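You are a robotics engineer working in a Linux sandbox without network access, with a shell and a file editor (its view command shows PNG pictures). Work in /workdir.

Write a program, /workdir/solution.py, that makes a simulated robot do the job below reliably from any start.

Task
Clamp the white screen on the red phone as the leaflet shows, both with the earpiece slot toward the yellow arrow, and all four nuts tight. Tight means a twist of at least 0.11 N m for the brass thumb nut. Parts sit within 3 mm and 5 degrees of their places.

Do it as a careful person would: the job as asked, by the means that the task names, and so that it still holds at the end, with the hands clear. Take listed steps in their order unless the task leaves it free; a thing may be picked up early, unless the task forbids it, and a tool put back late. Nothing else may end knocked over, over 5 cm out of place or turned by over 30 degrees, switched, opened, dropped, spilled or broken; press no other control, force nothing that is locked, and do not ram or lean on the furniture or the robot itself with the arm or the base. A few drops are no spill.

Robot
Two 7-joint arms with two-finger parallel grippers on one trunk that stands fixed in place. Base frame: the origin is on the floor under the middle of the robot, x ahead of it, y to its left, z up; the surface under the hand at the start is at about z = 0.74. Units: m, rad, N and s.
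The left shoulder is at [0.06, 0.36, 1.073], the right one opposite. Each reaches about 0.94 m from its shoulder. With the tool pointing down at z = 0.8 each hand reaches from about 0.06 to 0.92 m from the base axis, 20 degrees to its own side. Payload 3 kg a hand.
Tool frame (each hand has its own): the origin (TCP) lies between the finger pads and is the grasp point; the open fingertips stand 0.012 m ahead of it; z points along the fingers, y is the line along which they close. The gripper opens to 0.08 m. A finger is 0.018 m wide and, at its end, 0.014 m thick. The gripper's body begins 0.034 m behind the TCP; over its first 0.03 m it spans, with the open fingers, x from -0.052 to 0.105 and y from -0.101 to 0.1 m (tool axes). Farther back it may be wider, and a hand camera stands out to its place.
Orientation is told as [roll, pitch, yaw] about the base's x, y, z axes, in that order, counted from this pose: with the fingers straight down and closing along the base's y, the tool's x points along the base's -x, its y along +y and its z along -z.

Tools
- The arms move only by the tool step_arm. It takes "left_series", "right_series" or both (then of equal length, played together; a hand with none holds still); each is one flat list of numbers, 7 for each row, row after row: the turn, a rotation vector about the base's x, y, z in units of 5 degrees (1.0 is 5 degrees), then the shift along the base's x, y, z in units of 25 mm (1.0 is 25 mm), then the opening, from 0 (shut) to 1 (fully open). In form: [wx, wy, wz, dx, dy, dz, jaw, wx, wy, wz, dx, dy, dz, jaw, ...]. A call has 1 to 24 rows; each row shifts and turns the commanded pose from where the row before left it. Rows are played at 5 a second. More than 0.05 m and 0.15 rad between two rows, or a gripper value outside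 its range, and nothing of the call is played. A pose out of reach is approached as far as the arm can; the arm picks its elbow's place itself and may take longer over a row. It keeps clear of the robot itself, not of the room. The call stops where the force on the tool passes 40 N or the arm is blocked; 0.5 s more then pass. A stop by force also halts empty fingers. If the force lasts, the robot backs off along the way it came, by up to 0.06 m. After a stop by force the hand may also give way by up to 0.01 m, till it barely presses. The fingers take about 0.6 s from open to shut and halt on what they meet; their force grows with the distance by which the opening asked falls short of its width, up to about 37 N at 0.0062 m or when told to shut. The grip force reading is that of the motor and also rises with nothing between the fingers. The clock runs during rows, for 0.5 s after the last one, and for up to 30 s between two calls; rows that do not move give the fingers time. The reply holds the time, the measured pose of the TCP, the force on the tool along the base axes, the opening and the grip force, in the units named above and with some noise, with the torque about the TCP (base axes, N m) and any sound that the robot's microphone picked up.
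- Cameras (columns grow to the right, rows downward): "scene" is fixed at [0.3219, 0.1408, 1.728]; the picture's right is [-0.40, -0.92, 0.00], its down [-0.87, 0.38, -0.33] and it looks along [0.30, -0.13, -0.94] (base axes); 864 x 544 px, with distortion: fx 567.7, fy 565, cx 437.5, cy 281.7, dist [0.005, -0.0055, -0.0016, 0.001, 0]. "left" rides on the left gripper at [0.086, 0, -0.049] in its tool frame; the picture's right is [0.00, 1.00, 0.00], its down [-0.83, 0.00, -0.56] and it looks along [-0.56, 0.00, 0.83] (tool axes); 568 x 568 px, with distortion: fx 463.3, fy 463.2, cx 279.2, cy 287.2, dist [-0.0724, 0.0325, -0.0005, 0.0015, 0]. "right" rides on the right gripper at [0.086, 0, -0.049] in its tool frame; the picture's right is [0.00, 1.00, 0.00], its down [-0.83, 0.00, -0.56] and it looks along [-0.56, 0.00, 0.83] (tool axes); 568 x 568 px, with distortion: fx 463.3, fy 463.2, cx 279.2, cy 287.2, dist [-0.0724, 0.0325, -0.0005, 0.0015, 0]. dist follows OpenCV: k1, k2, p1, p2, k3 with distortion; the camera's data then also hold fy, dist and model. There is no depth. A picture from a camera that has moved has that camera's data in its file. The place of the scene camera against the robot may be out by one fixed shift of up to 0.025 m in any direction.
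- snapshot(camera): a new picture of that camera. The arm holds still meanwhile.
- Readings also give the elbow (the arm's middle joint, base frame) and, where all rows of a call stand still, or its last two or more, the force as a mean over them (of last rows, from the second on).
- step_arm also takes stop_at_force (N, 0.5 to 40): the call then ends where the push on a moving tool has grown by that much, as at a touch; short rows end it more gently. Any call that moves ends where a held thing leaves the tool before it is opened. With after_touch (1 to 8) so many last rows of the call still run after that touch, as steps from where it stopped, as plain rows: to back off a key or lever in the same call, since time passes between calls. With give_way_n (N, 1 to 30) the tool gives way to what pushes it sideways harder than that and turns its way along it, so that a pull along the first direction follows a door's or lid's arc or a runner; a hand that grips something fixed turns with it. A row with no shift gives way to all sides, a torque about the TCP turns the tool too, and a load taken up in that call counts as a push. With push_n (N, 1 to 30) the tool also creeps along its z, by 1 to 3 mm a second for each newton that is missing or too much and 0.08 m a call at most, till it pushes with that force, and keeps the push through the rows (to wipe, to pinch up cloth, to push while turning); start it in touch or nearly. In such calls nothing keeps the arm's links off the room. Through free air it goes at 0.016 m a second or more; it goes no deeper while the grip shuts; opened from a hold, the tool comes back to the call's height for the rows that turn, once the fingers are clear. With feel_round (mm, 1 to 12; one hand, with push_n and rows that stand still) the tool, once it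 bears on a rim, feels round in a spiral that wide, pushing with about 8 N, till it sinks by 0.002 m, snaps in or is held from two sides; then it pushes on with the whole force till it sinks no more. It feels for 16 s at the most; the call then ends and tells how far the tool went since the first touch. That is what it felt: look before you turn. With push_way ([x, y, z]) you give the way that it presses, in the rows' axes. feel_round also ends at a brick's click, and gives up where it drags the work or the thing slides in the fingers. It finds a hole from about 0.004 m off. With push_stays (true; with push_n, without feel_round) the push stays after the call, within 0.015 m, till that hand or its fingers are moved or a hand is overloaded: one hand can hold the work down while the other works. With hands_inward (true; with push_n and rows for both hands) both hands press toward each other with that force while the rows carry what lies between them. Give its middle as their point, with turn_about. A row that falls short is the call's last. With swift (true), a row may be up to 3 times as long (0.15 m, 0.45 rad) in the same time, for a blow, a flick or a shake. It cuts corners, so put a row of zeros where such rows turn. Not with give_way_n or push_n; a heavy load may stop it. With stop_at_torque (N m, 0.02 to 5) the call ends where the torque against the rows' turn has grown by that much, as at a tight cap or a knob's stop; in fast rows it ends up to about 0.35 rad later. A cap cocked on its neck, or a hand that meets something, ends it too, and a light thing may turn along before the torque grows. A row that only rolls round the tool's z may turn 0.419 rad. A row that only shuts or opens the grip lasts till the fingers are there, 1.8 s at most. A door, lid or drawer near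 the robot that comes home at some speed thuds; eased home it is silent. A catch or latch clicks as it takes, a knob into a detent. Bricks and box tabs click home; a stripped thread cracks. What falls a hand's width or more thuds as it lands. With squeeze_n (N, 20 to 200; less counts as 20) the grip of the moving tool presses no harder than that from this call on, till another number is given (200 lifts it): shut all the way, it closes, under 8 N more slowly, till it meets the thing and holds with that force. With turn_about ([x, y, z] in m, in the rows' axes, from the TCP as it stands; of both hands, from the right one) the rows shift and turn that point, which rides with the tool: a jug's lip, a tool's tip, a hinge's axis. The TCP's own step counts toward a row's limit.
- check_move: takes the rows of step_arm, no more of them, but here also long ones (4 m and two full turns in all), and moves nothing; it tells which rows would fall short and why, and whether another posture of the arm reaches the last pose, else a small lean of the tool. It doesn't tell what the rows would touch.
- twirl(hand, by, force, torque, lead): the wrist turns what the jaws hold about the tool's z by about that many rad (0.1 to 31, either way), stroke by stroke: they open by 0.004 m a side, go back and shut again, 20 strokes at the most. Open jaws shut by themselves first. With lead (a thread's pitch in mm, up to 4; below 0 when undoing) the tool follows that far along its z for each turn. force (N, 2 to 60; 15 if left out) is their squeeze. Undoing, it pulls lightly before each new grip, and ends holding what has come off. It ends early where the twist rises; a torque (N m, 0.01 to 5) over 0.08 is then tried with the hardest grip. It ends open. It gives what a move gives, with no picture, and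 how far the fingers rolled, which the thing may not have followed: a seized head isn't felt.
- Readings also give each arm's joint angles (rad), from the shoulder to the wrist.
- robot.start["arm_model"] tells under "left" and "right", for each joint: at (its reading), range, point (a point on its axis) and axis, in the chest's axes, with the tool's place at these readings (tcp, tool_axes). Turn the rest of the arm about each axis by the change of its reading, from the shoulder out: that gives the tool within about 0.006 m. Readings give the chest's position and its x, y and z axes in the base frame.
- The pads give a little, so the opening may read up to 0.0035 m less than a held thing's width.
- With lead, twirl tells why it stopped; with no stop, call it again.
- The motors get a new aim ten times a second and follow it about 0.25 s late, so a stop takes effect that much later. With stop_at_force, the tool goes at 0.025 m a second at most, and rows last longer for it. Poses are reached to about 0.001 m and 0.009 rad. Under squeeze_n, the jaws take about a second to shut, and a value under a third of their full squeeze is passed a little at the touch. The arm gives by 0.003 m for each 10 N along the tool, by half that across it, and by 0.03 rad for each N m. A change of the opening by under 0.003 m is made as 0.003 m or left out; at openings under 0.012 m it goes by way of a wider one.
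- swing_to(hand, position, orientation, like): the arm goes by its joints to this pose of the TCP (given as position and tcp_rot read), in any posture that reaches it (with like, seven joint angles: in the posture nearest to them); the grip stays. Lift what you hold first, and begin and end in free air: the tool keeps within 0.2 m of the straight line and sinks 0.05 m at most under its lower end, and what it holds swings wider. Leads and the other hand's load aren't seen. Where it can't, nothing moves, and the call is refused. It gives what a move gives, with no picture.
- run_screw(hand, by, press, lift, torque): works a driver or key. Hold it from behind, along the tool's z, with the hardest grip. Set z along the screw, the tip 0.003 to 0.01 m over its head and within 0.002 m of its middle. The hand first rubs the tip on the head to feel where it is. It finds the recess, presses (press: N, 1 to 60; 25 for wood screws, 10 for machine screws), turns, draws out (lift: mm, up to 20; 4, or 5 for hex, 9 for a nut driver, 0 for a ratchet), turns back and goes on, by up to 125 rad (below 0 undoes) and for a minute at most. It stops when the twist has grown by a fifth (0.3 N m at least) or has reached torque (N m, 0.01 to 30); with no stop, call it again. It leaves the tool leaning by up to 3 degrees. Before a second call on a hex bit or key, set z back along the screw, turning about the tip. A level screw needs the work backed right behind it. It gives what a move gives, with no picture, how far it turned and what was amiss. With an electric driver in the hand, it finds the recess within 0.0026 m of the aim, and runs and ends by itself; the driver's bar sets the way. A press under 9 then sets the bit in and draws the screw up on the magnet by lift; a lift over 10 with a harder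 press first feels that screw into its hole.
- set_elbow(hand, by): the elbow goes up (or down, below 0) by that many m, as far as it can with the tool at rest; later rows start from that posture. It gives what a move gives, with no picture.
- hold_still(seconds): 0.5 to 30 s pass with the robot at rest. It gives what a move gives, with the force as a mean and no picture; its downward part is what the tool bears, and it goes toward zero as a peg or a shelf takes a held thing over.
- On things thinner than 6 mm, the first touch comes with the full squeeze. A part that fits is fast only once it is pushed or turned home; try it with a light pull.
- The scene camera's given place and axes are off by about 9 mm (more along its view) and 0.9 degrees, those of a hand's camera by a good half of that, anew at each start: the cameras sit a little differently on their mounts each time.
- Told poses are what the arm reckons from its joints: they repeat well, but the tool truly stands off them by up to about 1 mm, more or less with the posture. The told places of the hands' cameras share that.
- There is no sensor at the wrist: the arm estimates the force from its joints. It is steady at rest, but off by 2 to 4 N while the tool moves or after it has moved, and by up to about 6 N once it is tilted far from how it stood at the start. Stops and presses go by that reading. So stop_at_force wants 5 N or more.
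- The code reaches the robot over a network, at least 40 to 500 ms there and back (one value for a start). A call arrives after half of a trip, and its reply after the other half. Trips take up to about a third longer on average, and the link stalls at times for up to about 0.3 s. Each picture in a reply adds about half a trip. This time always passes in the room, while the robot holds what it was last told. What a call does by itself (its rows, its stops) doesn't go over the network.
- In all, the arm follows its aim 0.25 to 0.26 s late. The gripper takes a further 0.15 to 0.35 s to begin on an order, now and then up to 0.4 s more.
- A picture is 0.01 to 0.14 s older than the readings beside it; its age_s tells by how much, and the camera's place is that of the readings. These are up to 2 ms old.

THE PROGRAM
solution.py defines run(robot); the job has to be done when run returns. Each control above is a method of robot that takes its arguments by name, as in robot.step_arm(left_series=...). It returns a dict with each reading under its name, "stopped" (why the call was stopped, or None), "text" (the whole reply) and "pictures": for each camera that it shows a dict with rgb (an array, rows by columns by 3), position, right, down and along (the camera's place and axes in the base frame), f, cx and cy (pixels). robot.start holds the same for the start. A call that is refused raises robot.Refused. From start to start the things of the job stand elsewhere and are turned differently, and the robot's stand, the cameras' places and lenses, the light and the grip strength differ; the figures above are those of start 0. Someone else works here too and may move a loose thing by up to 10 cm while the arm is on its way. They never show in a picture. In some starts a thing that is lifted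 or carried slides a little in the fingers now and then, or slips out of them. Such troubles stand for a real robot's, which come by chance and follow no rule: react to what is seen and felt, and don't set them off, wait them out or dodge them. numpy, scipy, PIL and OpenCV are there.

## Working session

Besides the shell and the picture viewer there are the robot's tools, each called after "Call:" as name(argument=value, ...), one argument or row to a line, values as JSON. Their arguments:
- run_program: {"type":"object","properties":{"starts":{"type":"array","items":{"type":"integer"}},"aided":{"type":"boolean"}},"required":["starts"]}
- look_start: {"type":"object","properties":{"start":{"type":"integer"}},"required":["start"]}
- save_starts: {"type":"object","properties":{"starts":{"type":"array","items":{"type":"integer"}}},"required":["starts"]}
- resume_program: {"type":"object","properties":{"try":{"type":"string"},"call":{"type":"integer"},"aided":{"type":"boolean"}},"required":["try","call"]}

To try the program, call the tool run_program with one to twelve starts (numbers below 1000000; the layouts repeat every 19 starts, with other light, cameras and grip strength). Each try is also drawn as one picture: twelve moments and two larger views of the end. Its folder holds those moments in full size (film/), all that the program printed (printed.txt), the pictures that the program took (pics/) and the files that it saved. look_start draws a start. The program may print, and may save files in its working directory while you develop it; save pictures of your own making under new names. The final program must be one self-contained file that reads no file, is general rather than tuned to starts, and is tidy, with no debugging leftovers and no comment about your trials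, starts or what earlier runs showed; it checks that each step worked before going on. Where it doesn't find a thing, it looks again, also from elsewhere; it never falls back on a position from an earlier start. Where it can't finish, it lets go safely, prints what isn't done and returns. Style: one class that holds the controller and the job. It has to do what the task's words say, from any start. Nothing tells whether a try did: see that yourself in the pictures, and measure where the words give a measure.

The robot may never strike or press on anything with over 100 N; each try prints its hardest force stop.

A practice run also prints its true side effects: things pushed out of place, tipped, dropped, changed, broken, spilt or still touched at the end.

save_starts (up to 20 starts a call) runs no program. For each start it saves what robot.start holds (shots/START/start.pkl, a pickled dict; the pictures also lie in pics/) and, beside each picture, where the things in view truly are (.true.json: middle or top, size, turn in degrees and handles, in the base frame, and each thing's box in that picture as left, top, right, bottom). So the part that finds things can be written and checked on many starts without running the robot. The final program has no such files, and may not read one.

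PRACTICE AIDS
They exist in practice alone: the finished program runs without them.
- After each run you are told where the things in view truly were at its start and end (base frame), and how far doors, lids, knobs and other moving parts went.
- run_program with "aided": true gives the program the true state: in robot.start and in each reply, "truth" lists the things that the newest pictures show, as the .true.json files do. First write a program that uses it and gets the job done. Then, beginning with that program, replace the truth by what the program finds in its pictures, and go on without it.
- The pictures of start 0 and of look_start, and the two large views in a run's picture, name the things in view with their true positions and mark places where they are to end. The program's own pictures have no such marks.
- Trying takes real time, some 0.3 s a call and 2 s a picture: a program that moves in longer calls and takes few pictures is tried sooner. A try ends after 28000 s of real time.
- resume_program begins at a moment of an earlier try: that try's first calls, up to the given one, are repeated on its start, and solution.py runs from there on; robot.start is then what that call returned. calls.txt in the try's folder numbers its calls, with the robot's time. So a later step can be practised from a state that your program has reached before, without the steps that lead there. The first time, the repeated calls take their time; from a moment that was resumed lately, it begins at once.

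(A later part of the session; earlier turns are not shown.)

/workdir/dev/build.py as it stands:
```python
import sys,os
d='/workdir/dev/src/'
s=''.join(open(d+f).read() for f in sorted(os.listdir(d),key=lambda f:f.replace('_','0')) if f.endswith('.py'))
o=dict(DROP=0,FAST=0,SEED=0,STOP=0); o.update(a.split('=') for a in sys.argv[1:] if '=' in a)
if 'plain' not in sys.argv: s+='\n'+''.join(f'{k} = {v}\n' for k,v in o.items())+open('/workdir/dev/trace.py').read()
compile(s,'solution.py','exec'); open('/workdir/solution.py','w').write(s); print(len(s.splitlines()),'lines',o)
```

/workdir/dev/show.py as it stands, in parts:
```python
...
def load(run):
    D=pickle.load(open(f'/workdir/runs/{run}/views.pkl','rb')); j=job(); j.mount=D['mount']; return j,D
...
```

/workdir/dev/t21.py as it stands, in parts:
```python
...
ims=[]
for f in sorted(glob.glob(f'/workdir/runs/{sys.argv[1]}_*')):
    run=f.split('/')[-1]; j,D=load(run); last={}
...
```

Call:
run_program(
  starts=[300,301,302,303,304,305,306,307,308,309,310,311],
)

```text
start 300: the program ran to its end; ended at 1683 s after 466 calls; force stops 0; side effects: none; picture: runs/026_start300/film.png
truly, at the start (base frame, m): green rubber pad middle [0.659, 0.255, 0.756], turned -90.0 degrees; red phone body middle [0.559, -0.155, 0.758], turned -90.0 degrees; white phone screen middle [0.559, 0.255, 0.756], turned -90.0 degrees; orange rubber pad middle [0.659, -0.155, 0.756], turned -90.0 degrees; aluminium pressure plate middle [0.759, 0.255, 0.758], turned -90.0 degrees; black clamp bar middle [0.784, -0.236, 0.75], turned 85.0 degrees; black clamp bar middle [0.761, -0.185, 0.75], turned -90.0 degrees; brass thumb nut middle [0.762, 0.116, 0.753], turned -9.0 degrees; brass thumb nut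 middle [0.554, 0.078, 0.753], turned 90.0 degrees; brass thumb nut middle [0.51, 0.008, 0.753], turned -105.0 degrees; brass thumb nut middle [0.554, -0.034, 0.753], turned 90.0 degrees; blue screen clamp middle [0.669, 0.05, 0.777], turned -90.0 degrees; grey work board middle [0.759, 0.05, 0.747], turned -90.0 degrees; black barrel plug middle [0.458, -0.454, 0.745], turned -90.0 degrees
truly, at the end (base frame, m): green rubber pad middle [0.667, 0.05, 0.762], turned -89.0 degrees; red phone body middle [0.667, 0.05, 0.769], turned -89.0 degrees; orange rubber pad middle [0.667, 0.05, 0.777], turned -89.0 degrees; aluminium pressure plate middle [0.667, 0.05, 0.784], turned -89.0 degrees; black clamp bar middle [0.667, 0.014, 0.792], turned 91.0 degrees; black clamp bar middle [0.665, 0.086, 0.792], turned -89.0 degrees; brass thumb nut middle [0.708, 0.087, 0.804], turned -35.0 degrees; brass thumb nut middle [0.625, 0.013, 0.804], turned 60.0 degrees; brass thumb nut middle [0.709, 0.015, 0.804], turned -169.0 degrees; brass thumb nut middle [0.624, 0.085, 0.804], turned 64.0 degrees; blue wide plug middle [0.458, -0.622, 0.744], turned -90.0 degrees; blue slim plug middle [0.457, -0.57, 0.744], turned -90.0 degrees; blue lead middle [0.353, -0.596, 0.742]; red slim plug middle [0.457, -0.686, 0.744], turned -90.0 degrees; black barrel plug middle [0.458, -0.506, 0.745], turned -90.0 degrees; red lead middle [0.352, -0.712, 0.742]
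done: finding the clamp and the parts
done: freeing the nuts
done: fitting the green pad
done: fitting the phone
done: fitting the screen
done: fitting the orange pad
done: fitting the plate
done: fitting the bars
done: fitting the nuts
done: tightening the nuts

start 301: the program ran to its end; ended at 1648 s after 459 calls; force stops 0; side effects: none; picture: runs/026_start301/film.png
truly, at the start (base frame, m): green rubber pad middle [0.659, 0.255, 0.756], turned -90.0 degrees; red phone body middle [0.559, -0.155, 0.758], turned -90.0 degrees; white phone screen middle [0.559, 0.255, 0.756], turned -90.0 degrees; orange rubber pad middle [0.659, -0.155, 0.756], turned -90.0 degrees; aluminium pressure plate middle [0.759, 0.255, 0.758], turned -90.0 degrees; black clamp bar middle [0.761, -0.125, 0.75], turned -90.0 degrees; black clamp bar middle [0.634, -0.266, 0.75], turned 94.0 degrees; brass thumb nut middle [0.554, 0.134, 0.753], turned 90.0 degrees; brass thumb nut middle [0.57, 0.073, 0.753], turned -2.0 degrees; brass thumb nut middle [0.511, 0.008, 0.753], turned -30.0 degrees; brass thumb nut middle [0.787, 0.088, 0.753], turned -28.0 degrees; blue screen clamp middle [0.669, 0.05, 0.777], turned -90.0 degrees; grey work board middle [0.759, 0.05, 0.747], turned -90.0 degrees
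truly, at the end (base frame, m): green rubber pad middle [0.669, 0.05, 0.762], turned -90.0 degrees; red phone body middle [0.669, 0.05, 0.769], turned -90.0 degrees; orange rubber pad middle [0.669, 0.05, 0.777], turned -90.0 degrees; aluminium pressure plate middle [0.669, 0.05, 0.784], turned -90.0 degrees; black clamp bar middle [0.668, 0.015, 0.792], turned -90.0 degrees; black clamp bar middle [0.669, 0.087, 0.792], turned 89.0 degrees; brass thumb nut middle [0.711, 0.014, 0.804], turned -31.0 degrees; brass thumb nut middle [0.711, 0.086, 0.804], turned 9.0 degrees; brass thumb nut middle [0.627, 0.086, 0.804], turned -111.0 degrees; brass thumb nut middle [0.627, 0.014, 0.804], turned -70.0 degrees; blue wide plug middle [0.458, -0.622, 0.744], turned -90.0 degrees; blue slim plug middle [0.457, -0.57, 0.744], turned -90.0 degrees; blue lead middle [0.353, -0.596, 0.742]; red slim plug middle [0.457, -0.686, 0.744], turned -90.0 degrees; black barrel plug middle [0.458, -0.506, 0.745], turned -90.0 degrees; red lead middle [0.352, -0.712, 0.742]
done: finding the clamp and the parts
done: freeing the nuts
done: fitting the green pad
done: fitting the phone
done: fitting the screen
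done: fitting the orange pad
done: fitting the plate
done: fitting the bars
done: fitting the nuts
done: tightening the nuts

start 302: the program ran to its end; ended at 1532 s after 418 calls; force stops 0; side effects: none; picture: runs/026_start302/film.png
truly, at the start (base frame, m): green rubber pad middle [0.659, 0.255, 0.756], turned -90.0 degrees; red phone body middle [0.559, -0.155, 0.758], turned -90.0 degrees; white phone screen middle [0.559, 0.255, 0.756], turned -90.0 degrees; orange rubber pad middle [0.659, -0.155, 0.756], turned -90.0 degrees; aluminium pressure plate middle [0.759, 0.255, 0.758], turned -90.0 degrees; black clamp bar middle [0.737, -0.147, 0.75], turned -161.0 degrees; black clamp bar middle [0.8, -0.231, 0.75], turned 18.0 degrees; brass thumb nut middle [0.552, 0.053, 0.753], turned -33.0 degrees; brass thumb nut middle [0.475, 0.05, 0.747], turned 56.0 degrees; brass thumb nut middle [0.778, 0.038, 0.753], turned 1.0 degrees; brass thumb nut middle [0.639, -0.255, 0.753], turned 42.0 degrees; blue screen clamp middle [0.669, 0.05, 0.777], turned -90.0 degrees; grey work board middle [0.759, 0.05, 0.747], turned -90.0 degrees
truly, at the end (base frame, m): green rubber pad middle [0.669, 0.051, 0.762], turned -90.0 degrees; red phone body middle [0.669, 0.05, 0.769], turned -90.0 degrees; orange rubber pad middle [0.669, 0.05, 0.777], turned -90.0 degrees; aluminium pressure plate middle [0.669, 0.051, 0.784], turned -90.0 degrees; black clamp bar middle [0.668, 0.014, 0.792], turned 90.0 degrees; black clamp bar middle [0.668, 0.086, 0.792], turned -91.0 degrees; brass thumb nut middle [0.627, 0.014, 0.804], turned -69.0 degrees; brass thumb nut middle [0.711, 0.014, 0.804], turned 8.0 degrees; brass thumb nut middle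 [0.71, 0.086, 0.804], turned -11.0 degrees; brass thumb nut middle [0.626, 0.086, 0.804], turned -26.0 degrees; blue wide plug middle [0.458, -0.622, 0.744], turned -90.0 degrees; blue slim plug middle [0.457, -0.57, 0.744], turned -90.0 degrees; blue lead middle [0.352, -0.596, 0.742]; red slim plug middle [0.457, -0.686, 0.744], turned -90.0 degrees; black barrel plug middle [0.458, -0.506, 0.745], turned -90.0 degrees; red lead middle [0.352, -0.712, 0.742]
done: finding the clamp and the parts
done: freeing the nuts
done: fitting the green pad
done: fitting the phone
done: fitting the screen
done: fitting the orange pad
done: fitting the plate
done: fitting the bars
done: fitting the nuts
done: tightening the nuts

start 303: the program ran to its end; ended at 1840 s after 457 calls; force stops 0; side effects: none; picture: runs/026_start303/film.png
truly, at the start (base frame, m): green rubber pad middle [0.759, 0.305, 0.756], turned -90.0 degrees; red phone body middle [0.659, -0.105, 0.758], turned -90.0 degrees; white phone screen middle [0.659, 0.305, 0.756], turned -90.0 degrees; orange rubber pad middle [0.759, -0.105, 0.756], turned -90.0 degrees; aluminium pressure plate middle [0.859, 0.305, 0.758], turned -90.0 degrees; black clamp bar middle [0.867, -0.199, 0.75], turned -94.0 degrees; black clamp bar middle [0.862, -0.064, 0.75], turned 170.0 degrees; brass thumb nut middle [0.66, 0.139, 0.753], turned 39.0 degrees; brass thumb nut middle [0.605, 0.049, 0.753], turned -133.0 degrees; brass thumb nut middle [0.558, 0.101, 0.747], turned 62.0 degrees; brass thumb nut middle [0.602, -0.161, 0.753], turned 111.0 degrees; black barrel plug middle [0.558, -0.404, 0.745], turned -90.0 degrees; black lead middle [0.452, -0.43, 0.742]; blue screen clamp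 middle [0.769, 0.1, 0.777], turned -90.0 degrees
truly, at the end (base frame, m): green rubber pad middle [0.76, 0.098, 0.762], turned -94.0 degrees; red phone body middle [0.76, 0.097, 0.769], turned -94.0 degrees; orange rubber pad middle [0.76, 0.097, 0.777], turned -94.0 degrees; aluminium pressure plate middle [0.76, 0.098, 0.784], turned 86.0 degrees; black clamp bar middle [0.761, 0.133, 0.792], turned -94.0 degrees; black clamp bar middle [0.756, 0.062, 0.792], turned 85.0 degrees; brass thumb nut middle [0.804, 0.131, 0.804], turned 50.0 degrees; brass thumb nut middle [0.799, 0.059, 0.804], turned -79.0 degrees; brass thumb nut middle [0.72, 0.136, 0.804], turned 109.0 degrees; brass thumb nut middle [0.715, 0.065, 0.804], turned -170.0 degrees; blue lead middle [0.452, -0.546, 0.742]; red lead middle [0.452, -0.662, 0.742]; blue wide plug middle [0.558, -0.572, 0.744], turned -90.0 degrees; red slim plug middle [0.557, -0.636, 0.744], turned -90.0 degrees; blue slim plug middle [0.557, -0.52, 0.744], turned -90.0 degrees; red wide plug middle [0.558, -0.688, 0.744], turned -90.0 degrees
done: finding the clamp and the parts
done: freeing the nuts
done: fitting the green pad
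done: fitting the phone
done: fitting the screen
done: fitting the orange pad
done: fitting the plate
the bar is not in its seat
done: fitting the bars
done: fitting the nuts
done: tightening the nuts

start 304: the program ran to its end; ended at 1588 s after 406 calls; force stops 1, the hardest at 40 N; side effects: none; picture: runs/026_start304/film.png
truly, at the start (base frame, m): green rubber pad middle [0.659, 0.205, 0.756], turned -90.0 degrees; red phone body middle [0.559, -0.205, 0.758], turned -90.0 degrees; white phone screen middle [0.559, 0.205, 0.756], turned -90.0 degrees; orange rubber pad middle [0.659, -0.205, 0.756], turned -90.0 degrees; aluminium pressure plate middle [0.759, 0.205, 0.758], turned -90.0 degrees; black clamp bar middle [0.761, -0.175, 0.75], turned -90.0 degrees; black clamp bar middle [0.753, -0.326, 0.75], turned -38.0 degrees; brass thumb nut middle [0.571, 0.083, 0.753], turned 161.0 degrees; brass thumb nut middle [0.568, 0.01, 0.753], turned -2.0 degrees; brass thumb nut middle [0.522, -0.012, 0.753], turned 63.0 degrees; brass thumb nut middle [0.763, -0.123, 0.753], turned -165.0 degrees; blue screen clamp middle [0.669, 0.0, 0.777], turned -90.0 degrees; grey work board middle [0.759, 0.0, 0.747], turned -90.0 degrees
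truly, at the end (base frame, m): green rubber pad middle [0.669, -0.001, 0.762], turned -90.0 degrees; red phone body middle [0.669, -0.001, 0.769], turned -90.0 degrees; orange rubber pad middle [0.668, -0.002, 0.777], turned -90.0 degrees; aluminium pressure plate middle [0.669, -0.001, 0.784], turned -90.0 degrees; black clamp bar middle [0.668, -0.036, 0.792], turned -90.0 degrees; black clamp bar middle [0.669, 0.034, 0.792], turned -90.0 degrees; brass thumb nut middle [0.627, -0.037, 0.804], turned 144.0 degrees; brass thumb nut middle [0.71, 0.035, 0.804], turned 10.0 degrees; brass thumb nut middle [0.626, 0.035, 0.804], turned 8.0 degrees; brass thumb nut middle [0.711, -0.037, 0.804], turned -171.0 degrees; blue slim plug middle [0.457, -0.62, 0.744], turned -90.0 degrees; black barrel plug middle [0.458, -0.556, 0.745], turned -90.0 degrees; blue wide plug middle [0.458, -0.672, 0.744], turned -90.0 degrees; blue lead middle [0.353, -0.646, 0.742]; black barrel plug middle [0.458, -0.504, 0.745], turned -90.0 degrees; black lead middle [0.352, -0.53, 0.742]
done: finding the clamp and the parts
done: freeing the nuts
done: fitting the green pad
done: fitting the phone
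done: fitting the screen
done: fitting the orange pad
done: fitting the plate
done: fitting the bars
done: fitting the nuts
done: tightening the nuts

start 305: the program ran to its end; ended at 1845 s after 534 calls; force stops 0; side effects: none; picture: runs/026_start305/film.png
truly, at the start (base frame, m): green rubber pad middle [0.759, 0.355, 0.756], turned -90.0 degrees; red phone body middle [0.659, -0.055, 0.758], turned -90.0 degrees; white phone screen middle [0.659, 0.355, 0.756], turned -90.0 degrees; orange rubber pad middle [0.759, -0.055, 0.756], turned -90.0 degrees; aluminium pressure plate middle [0.859, 0.355, 0.758], turned -90.0 degrees; black clamp bar middle [0.873, -0.077, 0.75], turned 175.0 degrees; black clamp bar middle [0.818, -0.178, 0.75], turned 177.0 degrees; brass thumb nut middle [0.615, 0.105, 0.753], turned 0.0 degrees; brass thumb nut middle [0.863, 0.107, 0.753], turned 28.0 degrees; brass thumb nut middle [0.683, 0.232, 0.753], turned 41.0 degrees; brass thumb nut middle [0.58, -0.004, 0.751], turned 95.0 degrees; blue screen clamp middle [0.769, 0.15, 0.777], turned -90.0 degrees
truly, at the end (base frame, m): green rubber pad middle [0.767, 0.15, 0.762], turned -91.0 degrees; red phone body middle [0.767, 0.15, 0.769], turned -91.0 degrees; orange rubber pad middle [0.767, 0.15, 0.777], turned -90.0 degrees; aluminium pressure plate middle [0.767, 0.15, 0.784], turned -91.0 degrees; black clamp bar middle [0.766, 0.114, 0.792], turned 89.0 degrees; black clamp bar middle [0.766, 0.186, 0.792], turned -91.0 degrees; brass thumb nut middle [0.725, 0.186, 0.804], turned 49.0 degrees; brass thumb nut middle [0.725, 0.114, 0.804], turned 67.0 degrees; brass thumb nut middle [0.809, 0.113, 0.804], turned 33.0 degrees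; brass thumb nut middle [0.809, 0.185, 0.804], turned 98.0 degrees; red lead middle [0.452, -0.612, 0.742]; blue lead middle [0.453, -0.496, 0.742]; red slim plug middle [0.557, -0.586, 0.744], turned -90.0 degrees; red wide plug middle [0.558, -0.638, 0.744], turned -90.0 degrees; blue wide plug middle [0.558, -0.522, 0.744], turned -90.0 degrees; white wide plug middle [0.558, -0.702, 0.744], turned -90.0 degrees
done: finding the clamp and the parts
done: freeing the nuts
done: fitting the green pad
done: fitting the phone
done: fitting the screen
done: fitting the orange pad
done: fitting the plate
the bar slipped out
done: fitting the bars
done: fitting the nuts
done: tightening the nuts

start 306: the program ran to its end; ended at 1733 s after 512 calls; force stops 0; side effects: none; picture: runs/026_start306/film.png
truly, at the start (base frame, m): green rubber pad middle [0.659, 0.255, 0.756], turned -90.0 degrees; red phone body middle [0.559, -0.155, 0.758], turned -90.0 degrees; white phone screen middle [0.559, 0.255, 0.756], turned -90.0 degrees; orange rubber pad middle [0.659, -0.155, 0.756], turned -90.0 degrees; aluminium pressure plate middle [0.759, 0.255, 0.758], turned -90.0 degrees; black clamp bar middle [0.684, -0.274, 0.75], turned -90.0 degrees; black clamp bar middle [0.489, -0.224, 0.748], turned 12.0 degrees; brass thumb nut middle [0.773, 0.093, 0.753], turned 6.0 degrees; brass thumb nut middle [0.486, 0.042, 0.75], turned 80.0 degrees; brass thumb nut middle [0.556, 0.087, 0.753], turned -108.0 degrees; brass thumb nut middle [0.79, -0.236, 0.754], turned -140.0 degrees; blue screen clamp middle [0.669, 0.05, 0.777], turned -90.0 degrees; grey work board middle [0.759, 0.05, 0.747], turned -90.0 degrees; leaflet middle [0.918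, 0.05, 0.879], turned -90.0 degrees; black barrel plug middle [0.458, -0.454, 0.745], turned -90.0 degrees
truly, at the end (base frame, m): green rubber pad middle [0.663, 0.048, 0.762], turned -92.0 degrees; red phone body middle [0.664, 0.047, 0.769], turned -93.0 degrees; orange rubber pad middle [0.664, 0.047, 0.777], turned -93.0 degrees; aluminium pressure plate middle [0.664, 0.048, 0.784], turned -92.0 degrees; black clamp bar middle [0.664, 0.083, 0.792], turned -93.0 degrees; black clamp bar middle [0.661, 0.01, 0.792], turned -93.0 degrees; brass thumb nut middle [0.707, 0.081, 0.804], turned 5.0 degrees; brass thumb nut middle [0.704, 0.009, 0.804], turned -131.0 degrees; brass thumb nut middle [0.62, 0.013, 0.804], turned -101.0 degrees; brass thumb nut middle [0.623, 0.085, 0.804], turned 143.0 degrees; blue wide plug middle [0.458, -0.622, 0.744], turned -90.0 degrees; blue slim plug middle [0.457, -0.57, 0.744], turned -90.0 degrees; blue lead middle [0.353, -0.596, 0.742]; red slim plug middle [0.457, -0.686, 0.744], turned -90.0 degrees; black barrel plug middle [0.458, -0.506, 0.745], turned -90.0 degrees; red lead middle [0.352, -0.712, 0.742]
done: finding the clamp and the parts
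done: freeing the nuts
done: fitting the green pad
done: fitting the phone
done: fitting the screen
done: fitting the orange pad
done: fitting the plate
done: fitting the bars
the fingers met something beside the nut
done: fitting the nuts
done: tightening the nuts

start 307: the program ran to its end; ended at 1989 s after 531 calls; force stops 0; side effects: none; picture: runs/026_start307/film.png
truly, at the start (base frame, m): green rubber pad middle [0.659, 0.305, 0.756], turned -90.0 degrees; red phone body middle [0.559, -0.105, 0.758], turned -90.0 degrees; white phone screen middle [0.559, 0.305, 0.756], turned -90.0 degrees; orange rubber pad middle [0.659, -0.105, 0.756], turned -90.0 degrees; aluminium pressure plate middle [0.759, 0.305, 0.758], turned -90.0 degrees; black clamp bar middle [0.761, -0.075, 0.75], turned -90.0 degrees; black clamp bar middle [0.731, -0.167, 0.75], turned -23.0 degrees; brass thumb nut middle [0.753, 0.105, 0.753], turned 96.0 degrees; brass thumb nut middle [0.571, 0.159, 0.753], turned -37.0 degrees; brass thumb nut middle [0.754, 0.054, 0.753], turned -70.0 degrees; brass thumb nut middle [0.492, -0.117, 0.75], turned 151.0 degrees; blue screen clamp middle [0.669, 0.1, 0.777], turned -90.0 degrees; grey work board middle [0.759, 0.1, 0.747], turned -90.0 degrees; leaflet middle [0.918, 0.1, 0.879], turned -90.0 degrees
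truly, at the end (base frame, m): green rubber pad middle [0.669, 0.101, 0.762], turned -90.0 degrees; red phone body middle [0.669, 0.1, 0.769], turned -90.0 degrees; orange rubber pad middle [0.669, 0.1, 0.778], turned -90.0 degrees; aluminium pressure plate middle [0.668, 0.101, 0.784], turned -90.0 degrees; black clamp bar middle [0.668, 0.064, 0.792], turned -90.0 degrees; black clamp bar middle [0.668, 0.136, 0.792], turned -89.0 degrees; brass thumb nut middle [0.627, 0.064, 0.804], turned 63.0 degrees; brass thumb nut middle [0.71, 0.136, 0.804], turned -37.0 degrees; brass thumb nut middle [0.626, 0.136, 0.804], turned 104.0 degrees; brass thumb nut middle [0.711, 0.064, 0.804], turned 148.0 degrees; blue wide plug middle [0.458, -0.572, 0.744], turned -90.0 degrees; red slim plug middle [0.457, -0.636, 0.744], turned -90.0 degrees; blue slim plug middle [0.457, -0.52, 0.744], turned -90.0 degrees; blue lead middle [0.353, -0.546, 0.742]; red wide plug middle [0.458, -0.688, 0.744], turned -90.0 degrees; red lead middle [0.352, -0.662, 0.742]
done: finding the clamp and the parts
done: freeing the nuts
done: fitting the green pad
the phone slipped out
done: fitting the phone
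done: fitting the screen
done: fitting the orange pad
the plate slipped out
done: fitting the plate
done: fitting the bars
done: fitting the nuts
done: tightening the nuts

start 308: the program ran to its end; ended at 1863 s after 508 calls; force stops 0; side effects: none; picture: runs/026_start308/film.png
truly, at the start (base frame, m): green rubber pad middle [0.659, 0.205, 0.756], turned -90.0 degrees; red phone body middle [0.559, -0.205, 0.758], turned -90.0 degrees; white phone screen middle [0.559, 0.205, 0.756], turned -90.0 degrees; orange rubber pad middle [0.659, -0.205, 0.756], turned -90.0 degrees; aluminium pressure plate middle [0.759, 0.205, 0.758], turned -90.0 degrees; black clamp bar middle [0.781, -0.074, 0.75], turned 168.0 degrees; black clamp bar middle [0.811, -0.31, 0.75], turned -144.0 degrees; brass thumb nut middle [0.416, -0.05, 0.747], turned 88.0 degrees; brass thumb nut middle [0.768, 0.045, 0.753], turned -105.0 degrees; brass thumb nut middle [0.593, 0.118, 0.753], turned -169.0 degrees; brass thumb nut middle [0.492, -0.124, 0.75], turned 145.0 degrees; blue screen clamp middle [0.669, 0.0, 0.777], turned -90.0 degrees; grey work board middle [0.759, 0.0, 0.747], turned -90.0 degrees
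truly, at the end (base frame, m): green rubber pad middle [0.668, 0.001, 0.762], turned -90.0 degrees; red phone body middle [0.668, 0.0, 0.769], turned -90.0 degrees; orange rubber pad middle [0.668, 0.0, 0.777], turned -90.0 degrees; aluminium pressure plate middle [0.669, 0.001, 0.784], turned -90.0 degrees; black clamp bar middle [0.669, -0.037, 0.792], turned 90.0 degrees; black clamp bar middle [0.668, 0.036, 0.792], turned -90.0 degrees; brass thumb nut middle [0.626, 0.036, 0.804], turned -1.0 degrees; brass thumb nut middle [0.71, 0.036, 0.804], turned -124.0 degrees; brass thumb nut middle [0.626, -0.036, 0.804], turned 98.0 degrees; brass thumb nut middle [0.71, -0.036, 0.804], turned -38.0 degrees; blue slim plug middle [0.457, -0.62, 0.744], turned -90.0 degrees; black barrel plug middle [0.458, -0.556, 0.745], turned -90.0 degrees; blue wide plug middle [0.458, -0.672, 0.744], turned -90.0 degrees; blue lead middle [0.353, -0.646, 0.742]; black barrel plug middle [0.458, -0.504, 0.745], turned -90.0 degrees; black lead middle [0.352, -0.53, 0.742]
done: finding the clamp and the parts
done: freeing the nuts
done: fitting the green pad
done: fitting the phone
done: fitting the screen
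the orange pad slipped out
done: fitting the orange pad
done: fitting the plate
done: fitting the bars
done: fitting the nuts
done: tightening the nuts

start 309: the program ran to its end; ended at 1868 s after 519 calls; force stops 0; side effects: none; picture: runs/026_start309/film.png
truly, at the start (base frame, m): green rubber pad middle [0.709, 0.205, 0.756], turned -90.0 degrees; red phone body middle [0.609, -0.205, 0.758], turned -90.0 degrees; white phone screen middle [0.609, 0.205, 0.756], turned -90.0 degrees; orange rubber pad middle [0.709, -0.205, 0.756], turned -90.0 degrees; aluminium pressure plate middle [0.809, 0.205, 0.758], turned -90.0 degrees; black clamp bar middle [0.898, -0.282, 0.75], turned -169.0 degrees; black clamp bar middle [0.78, -0.31, 0.75], turned -98.0 degrees; brass thumb nut middle [0.632, 0.084, 0.753], turned 110.0 degrees; brass thumb nut middle [0.604, 0.028, 0.753], turned 90.0 degrees; brass thumb nut middle [0.528, 0.001, 0.747], turned 81.0 degrees; brass thumb nut middle [0.823, -0.248, 0.753], turned 95.0 degrees; blue screen clamp middle [0.719, 0.0, 0.777], turned -90.0 degrees
truly, at the end (base frame, m): green rubber pad middle [0.718, 0.0, 0.762], turned -90.0 degrees; red phone body middle [0.719, -0.001, 0.769], turned -90.0 degrees; orange rubber pad middle [0.718, -0.001, 0.777], turned -90.0 degrees; aluminium pressure plate middle [0.718, 0.0, 0.784], turned -90.0 degrees; black clamp bar middle [0.718, -0.037, 0.792], turned 91.0 degrees; black clamp bar middle [0.718, 0.035, 0.792], turned -89.0 degrees; brass thumb nut middle [0.676, -0.037, 0.804], turned 68.0 degrees; brass thumb nut middle [0.76, 0.036, 0.804], turned 74.0 degrees; brass thumb nut middle [0.76, -0.036, 0.804], turned 54.0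 degrees; brass thumb nut middle [0.676, 0.035, 0.804], turned 22.0 degrees; blue lead middle [0.402, -0.646, 0.742]; black lead middle [0.402, -0.53, 0.742]; blue slim plug middle [0.507, -0.62, 0.744], turned -90.0 degrees; black barrel plug middle [0.508, -0.556, 0.745], turned -90.0 degrees; blue wide plug middle [0.508, -0.672, 0.744], turned -90.0 degrees; black barrel plug middle [0.508, -0.504, 0.745], turned -90.0 degrees
done: finding the clamp and the parts
done: freeing the nuts
the green pad slipped out
done: fitting the green pad
done: fitting the phone
the screen slipped out
done: fitting the screen
done: fitting the orange pad
done: fitting the plate
the fingers did not close on the bar
the bar slipped out
done: fitting the bars
done: fitting the nuts
done: tightening the nuts

start 310: the program ran to its end; ended at 1788 s after 459 calls; force stops 0; side effects: none; picture: runs/026_start310/film.png
truly, at the start (base frame, m): green rubber pad middle [0.659, 0.255, 0.756], turned -90.0 degrees; red phone body middle [0.559, -0.155, 0.758], turned -90.0 degrees; white phone screen middle [0.559, 0.255, 0.756], turned -90.0 degrees; orange rubber pad middle [0.659, -0.155, 0.756], turned -90.0 degrees; aluminium pressure plate middle [0.759, 0.255, 0.758], turned -90.0 degrees; black clamp bar middle [0.77, -0.254, 0.75], turned -104.0 degrees; black clamp bar middle [0.761, -0.185, 0.75], turned -90.0 degrees; brass thumb nut middle [0.5, 0.032, 0.753], turned 85.0 degrees; brass thumb nut middle [0.779, 0.145, 0.753], turned -165.0 degrees; brass thumb nut middle [0.781, 0.064, 0.753], turned 142.0 degrees; brass thumb nut middle [0.743, -0.074, 0.753], turned 165.0 degrees; blue screen clamp middle [0.669, 0.05, 0.777], turned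 -90.0 degrees; grey work board middle [0.759, 0.05, 0.747], turned -90.0 degrees; leaflet middle [0.918, 0.05, 0.879], turned -90.0 degrees
truly, at the end (base frame, m): green rubber pad middle [0.669, 0.05, 0.762], turned -89.0 degrees; red phone body middle [0.669, 0.05, 0.769], turned -89.0 degrees; orange rubber pad middle [0.669, 0.05, 0.777], turned -90.0 degrees; aluminium pressure plate middle [0.669, 0.051, 0.784], turned -89.0 degrees; black clamp bar middle [0.668, 0.015, 0.792], turned -89.0 degrees; black clamp bar middle [0.667, 0.086, 0.792], turned -89.0 degrees; brass thumb nut middle [0.626, 0.086, 0.804], turned -16.0 degrees; brass thumb nut middle [0.71, 0.087, 0.804], turned -174.0 degrees; brass thumb nut middle [0.627, 0.014, 0.804], turned 112.0 degrees; brass thumb nut middle [0.711, 0.015, 0.804], turned 163.0 degrees; blue wide plug middle [0.458, -0.622, 0.744], turned -90.0 degrees; blue slim plug middle [0.457, -0.57, 0.744], turned -90.0 degrees; blue lead middle [0.352, -0.596, 0.742]; red slim plug middle [0.457, -0.686, 0.744], turned -90.0 degrees; black barrel plug middle [0.458, -0.506, 0.745], turned -90.0 degrees; red lead middle [0.352, -0.712, 0.742]
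done: finding the clamp and the parts
done: freeing the nuts
done: fitting the green pad
done: fitting the phone
done: fitting the screen
done: fitting the orange pad
done: fitting the plate
done: fitting the bars
the nut is not in its seat
done: fitting the nuts
done: tightening the nuts

start 311: the program ran to its end; ended at 1775 s after 463 calls; force stops 0; side effects: none; picture: runs/026_start311/film.png
truly, at the start (base frame, m): green rubber pad middle [0.659, 0.205, 0.756], turned -90.0 degrees; red phone body middle [0.559, -0.205, 0.758], turned -90.0 degrees; white phone screen middle [0.559, 0.205, 0.756], turned -90.0 degrees; orange rubber pad middle [0.659, -0.205, 0.756], turned -90.0 degrees; aluminium pressure plate middle [0.759, 0.205, 0.758], turned -90.0 degrees; black clamp bar middle [0.761, -0.175, 0.75], turned -90.0 degrees; black clamp bar middle [0.814, -0.279, 0.75], turned -169.0 degrees; brass thumb nut middle [0.554, 0.084, 0.753], turned 90.0 degrees; brass thumb nut middle [0.781, 0.102, 0.753], turned 116.0 degrees; brass thumb nut middle [0.481, -0.049, 0.747], turned -166.0 degrees; brass thumb nut middle [0.7, -0.297, 0.753], turned -51.0 degrees; blue screen clamp middle [0.669, 0.0, 0.777], turned -90.0 degrees; grey work board middle [0.759, 0.0, 0.747], turned -90.0 degrees; leaflet middle [0.918, 0.0, 0.879], turned -90.0 degrees
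truly, at the end (base frame, m): green rubber pad middle [0.668, 0.001, 0.762], turned -90.0 degrees; red phone body middle [0.668, -0.001, 0.769], turned -90.0 degrees; white phone screen middle [0.668, 0.0, 0.773], turned -90.0 degrees; orange rubber pad middle [0.668, 0.0, 0.777], turned -89.0 degrees; aluminium pressure plate middle [0.668, 0.0, 0.784], turned -90.0 degrees; black clamp bar middle [0.668, 0.037, 0.792], turned -90.0 degrees; black clamp bar middle [0.667, -0.036, 0.792], turned 90.0 degrees; brass thumb nut middle [0.626, -0.036, 0.804], turned -78.0 degrees; brass thumb nut middle [0.71, 0.036, 0.804], turned 101.0 degrees; brass thumb nut middle [0.71, -0.036, 0.804], turned 161.0 degrees; brass thumb nut middle [0.626, 0.036, 0.804], turned -125.0 degrees; blue slim plug middle [0.457, -0.62, 0.744], turned -90.0 degrees; black barrel plug middle [0.458, -0.556, 0.745], turned -90.0 degrees; blue wide plug middle [0.458, -0.672, 0.744], turned -90.0 degrees; blue lead middle [0.353, -0.646, 0.742]; black barrel plug middle [0.458, -0.504, 0.745], turned -90.0 degrees
done: finding the clamp and the parts
done: freeing the nuts
done: fitting the green pad
done: fitting the phone
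done: fitting the screen
done: fitting the orange pad
done: fitting the plate
done: fitting the bars
done: fitting the nuts
done: tightening the nuts
```

```bash
cd /workdir; ls runs/026_start303 runs/026_start303/film; ls runs/026_start303/pics | wc -l; ls runs/026_start303/pics | head -5; head -5 runs/026_start304/calls.txt | cut -c1-250; grep -n -i -E "40 N|passed|force on the tool (pass|rose|went)" runs/026_start304/calls.txt | cut -c1-300 | head; cut -d' ' -f3- runs/026_start304/calls.txt | sed 's/[0-9.-]\+/#/g' | sort | uniq -c | sort -rn | head -20 | cut -c1-250
```

```text
runs/026_start303:
calls.txt
film
film.png
pics
printed.txt
solution.py

runs/026_start303/film:
00_0s.png
01_34s.png
02_94s.png
03_146s.png
04_206s.png
05_287s.png
06_453s.png
07_693s.png
08_907s.png
09_1134s.png
10_1541s.png
11_1840s.png
174
000_left.json
000_left.png
000_right.json
000_right.png
000_scene.json
1 3.1 s step_arm
2 6.3 s step_arm
3 6.5 s snapshot
4 12.8 s step_arm
5 13.0 s snapshot
    307 s step_arm
     74 s snapshot
     25 s twirl
```

View /workdir/runs/026_start303/film.png

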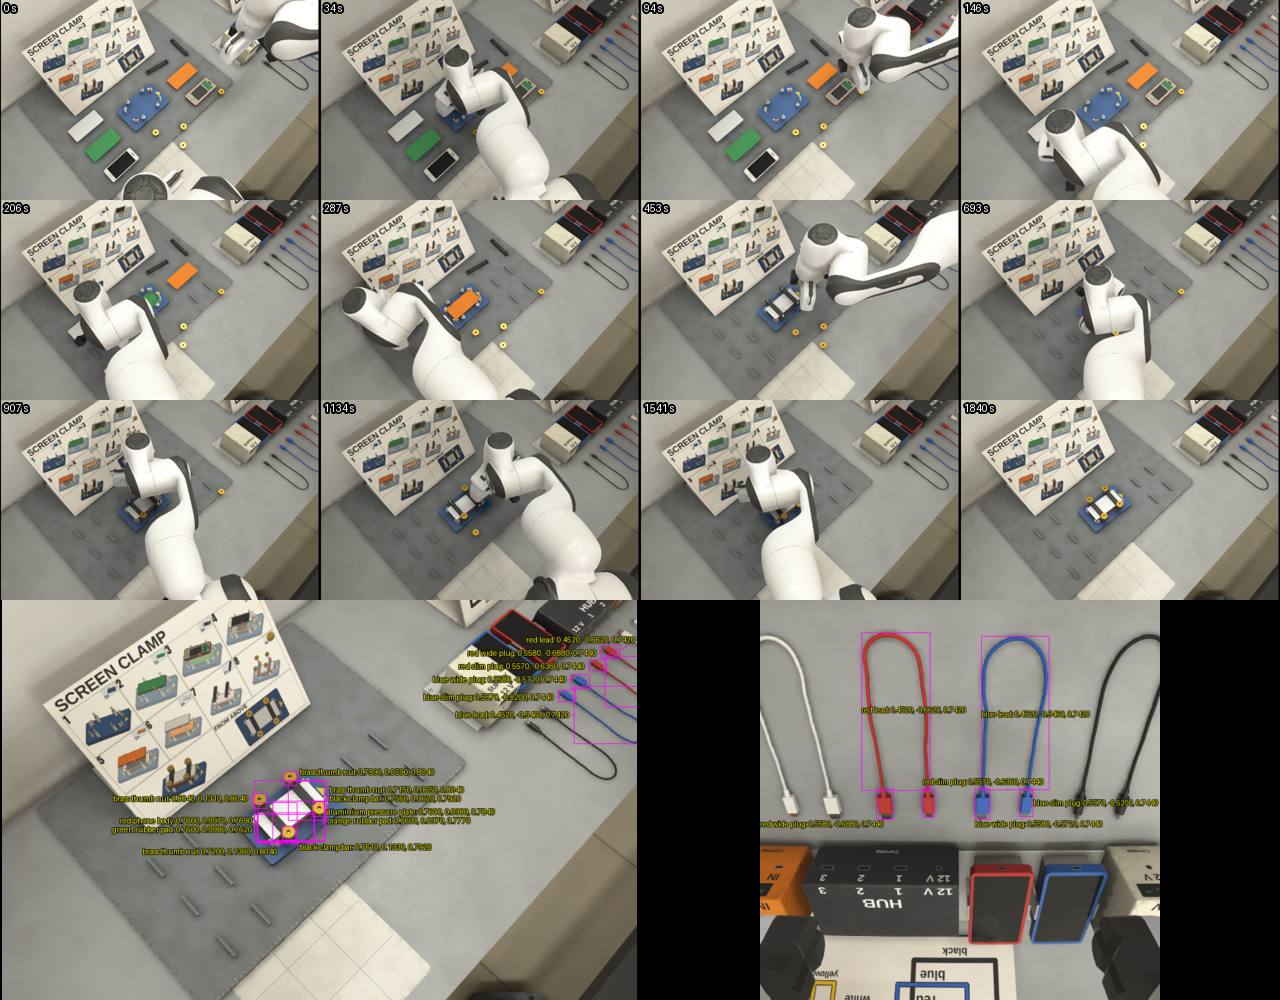

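```bash
cd /workdir && cat runs/026_start303/pics/000_left.json | cut -c1-600; echo; ls runs/026_start303/pics | tail -4; cat dev/show.py | head -40
```

```text
{"position": [0.3821, 0.3347, 1.0441], "right": [0.0006, 1.0, 0.0004], "down": [0.8273, -0.0007, 0.5618], "along": [0.5618, -0.0, -0.8273], "f": 463.3, "cx": 279.2, "cy": 287.2, "fy": 463.2, "dist": [-0.0724, 0.0325, -0.0005, 0.0015, 0], "model": "radial", "age_s": 0.104}

469_left.json
469_left.png
471_left.json
471_left.png
exec(open('/workdir/dev/off.py').read())
def load(run):
    D=pickle.load(open(f'/workdir/runs/{run}/views.pkl','rb')); j=job(); j.mount=D['mount']; return j,D
def get(j,D,n):
    d=dict(D['views'][n]); d['shot']={**d['shot'],'rgb':cv2.imdecode(d['shot']['rgb'],1)}; j.lens=dict(d['lens']); j.clamp=d['clamp']; j.nudge=d.get('nudge',np.eye(4)); j.parts=[SimpleNamespace(**{'snags':[],'drift':0.,**p}) for p in d['parts']]; j.rests=d.get('rests',{}); j.rests=j.rests if isinstance(j.rests,dict) else dict(zip(('green pad','orange pad','screen','phone','plate'),j.rests))
    return view(j,d)
def full(j,v,kind=None,T=None,T2=None,boxes=[]):
    im=v.shot['rgb'][:,:,::-1].copy()
    for P,col in ((T2,(255,0,0)),(T,(0,0,255))):
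        if P is None: continue
        f=j.edges(v,kind,P,.001,boxes); u,w=j.pixels(v,f.points)
        for a,b,k in zip(u,w,f.weight): cv2.circle(im,(int(round(a*8)),int(round(b*8))),9,col if k>0 else (0,255,255),-1,cv2.LINE_AA,3)
    return im
if __name__=='__main__':
    j,D=load(sys.argv[1]); ims=[]
    for n in map(int,sys.argv[2:]):
        v=get(j,D,n); F=[f for f in D['fits'] if f['number']==n]; f=max(F,key=lambda f:f['sup']) if F else None
        im=full(j,v,f['kind'],f['place']) if f else full(j,v)
        cv2.putText(im,f"{n} {f['who']+' %.2f'%f['sup'] if f else ''}",(5,20),0,.7,(255,255,0),2); ims.append(im)
    mont(ims,'/workdir/dev/m1.png',min(len(ims),3),1 if len(ims)<4 else .8)
```

```bash
cd /workdir && cat > dev/t22.py <<'E'
# plain runs: top-down crops of the clamp with the phone, and with the screen, on top
import sys,glob,json,re,cv2,numpy as np
CL={**dict.fromkeys((0,4,7,10,11),(.669,0)),**dict.fromkeys((2,6,9,13,14,15,16,17),(.669,.05)),3:(.669,.1),8:(.669,-.05),12:(.669,-.05),5:(.719,0),1:(.769,.15),18:(.769,.1)}
def ortho(p,c,z,hx=.1,hy=.05,cell=.0006):
    d=json.load(open(p[:-4]+'.json')); im=cv2.imread(p)
    a,b=np.meshgrid(np.arange(-hx,hx,cell),np.arange(-hy,hy,cell))
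    P=np.stack([c[0]-b,c[1]-a,0*a+z],-1)-d['position']
    x,y,w=(P@np.array(d[k]) for k in ('right','down','along')); w=np.maximum(w,1e-3); x,y=x/w,y/w
    k=d.get('dist',[0]*5); r=x*x+y*y; g=1+r*(k[0]+r*k[1])
    return cv2.remap(im,(d['f']*x*g+d['cx']).astype('f4'),(d.get('fy',d['f'])*y*g+d['cy']).astype('f4'),1),np.linalg.norm(np.array(d['position'][:2])-c)
rows=[]
for f in sorted(glob.glob(f'/workdir/runs/{sys.argv[1]}_*')):
    s=int(f.split('start')[-1]); c=np.array(CL[s%19]); last={}; stage=0
    for p in sorted(glob.glob(f+'/pics/*.png')):
        if 'scene' in p: continue
        d=json.load(open(p[:-4]+'.json'))
        if np.linalg.norm(np.array(d['position'][:2])-c)>.16 or d['position'][2]<.875: continue
        o,_=ortho(p,c,.774); h,w=o.shape[:2]; m=o[h//2-28:h//2+28,w//2-60:w//2+60].astype('f4')+10
        if (o[h//2-45:h//2+45,w//2-105:w//2+105].sum(2)==0).mean()>.02: continue
        B,G,R=np.moveaxis(m,2,0); green=((G>1.2*R)&(G>1.1*B)).mean(); dark=((m.max(2)<1.35*m.min(2))&(m.max(2)<110)).mean()
        orange=((R>1.3*G)&(G>1.3*B)).mean()
        if green>.8: stage=1
        if stage and orange>.8: break
        if stage and .06<green<.45 and dark>.2: last['phone']=o
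        if stage and 'phone' in last and green<.02 and dark>.8: last['screen']=o
    im=np.hstack([last.get(k,np.zeros_like(o)) for k in ('phone','screen')]).copy(); cv2.putText(im,str(s),(3,14),0,.55,(0,0,255),2); rows.append(im)
rows+=[0*rows[0]]*(len(rows)%2)
cv2.imwrite('/workdir/dev/m1.png',np.vstack([np.hstack(rows[i:i+2]) for i in range(0,len(rows),2)]))
E
python3 dev/t22.py 026
```

```text
(no output)
```

View /workdir/dev/m1.png

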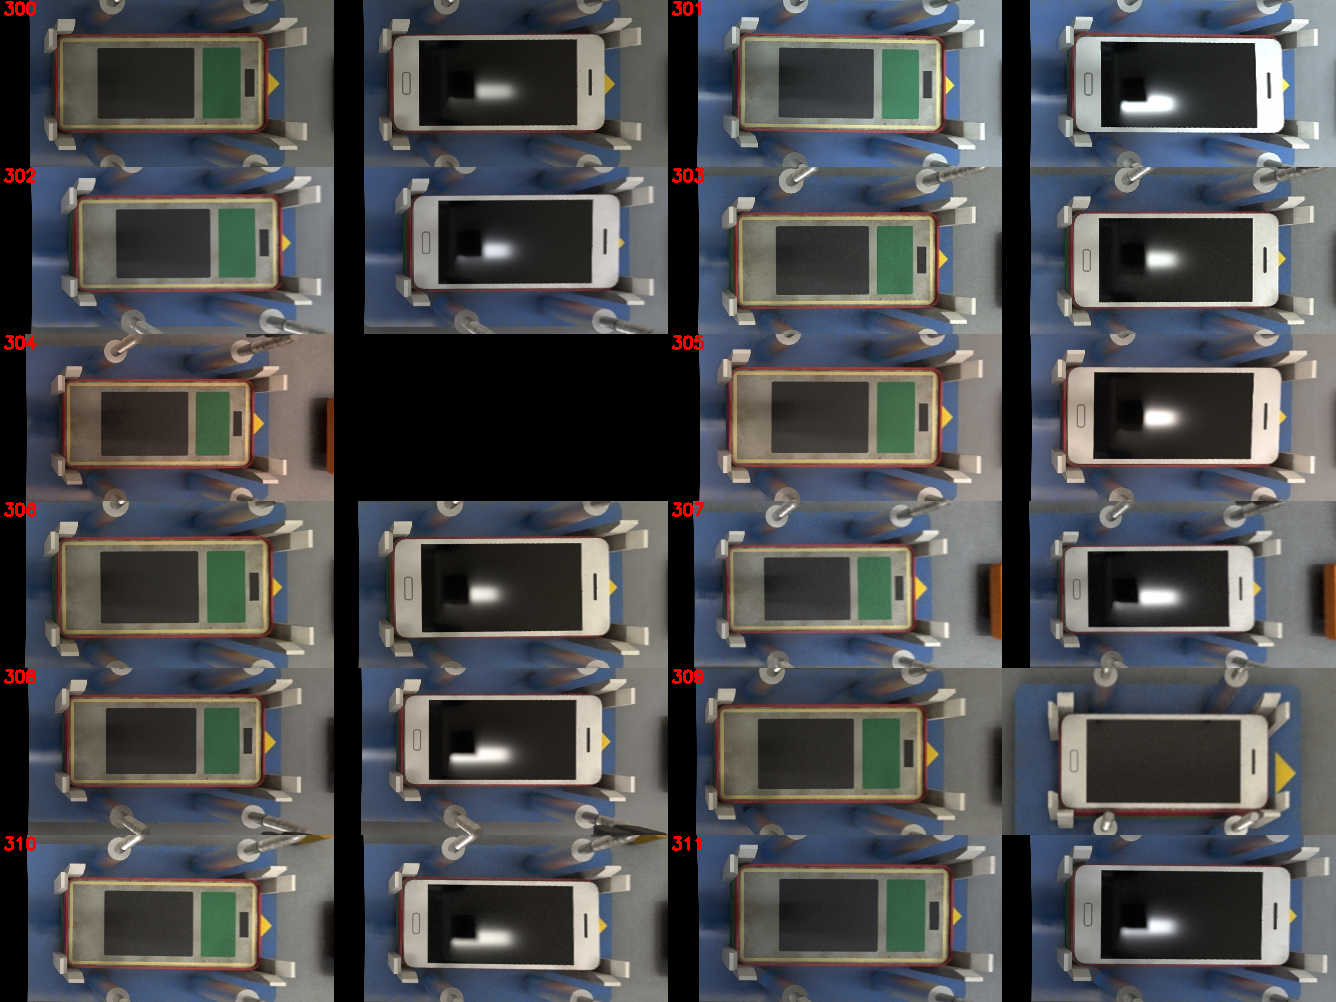

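```bash
cd /workdir && cp solution.py dev/solution_026.py && cp -r dev/src dev/src_026 && sed -i 's/m.max(2)<1.35\*m.min(2)/m.max(2)<1.6*m.min(2)/' dev/t22.py && python3 dev/t22.py 026 && python3 -c "
import cv2; im=cv2.imread('/workdir/dev/m1.png'); cv2.imwrite('/workdir/dev/m2.png',im[334:501,:668])" && python3 dev/build.py
```

```text
1953 lines {'DROP': 0, 'FAST': 0, 'SEED': 0, 'STOP': 0}
```

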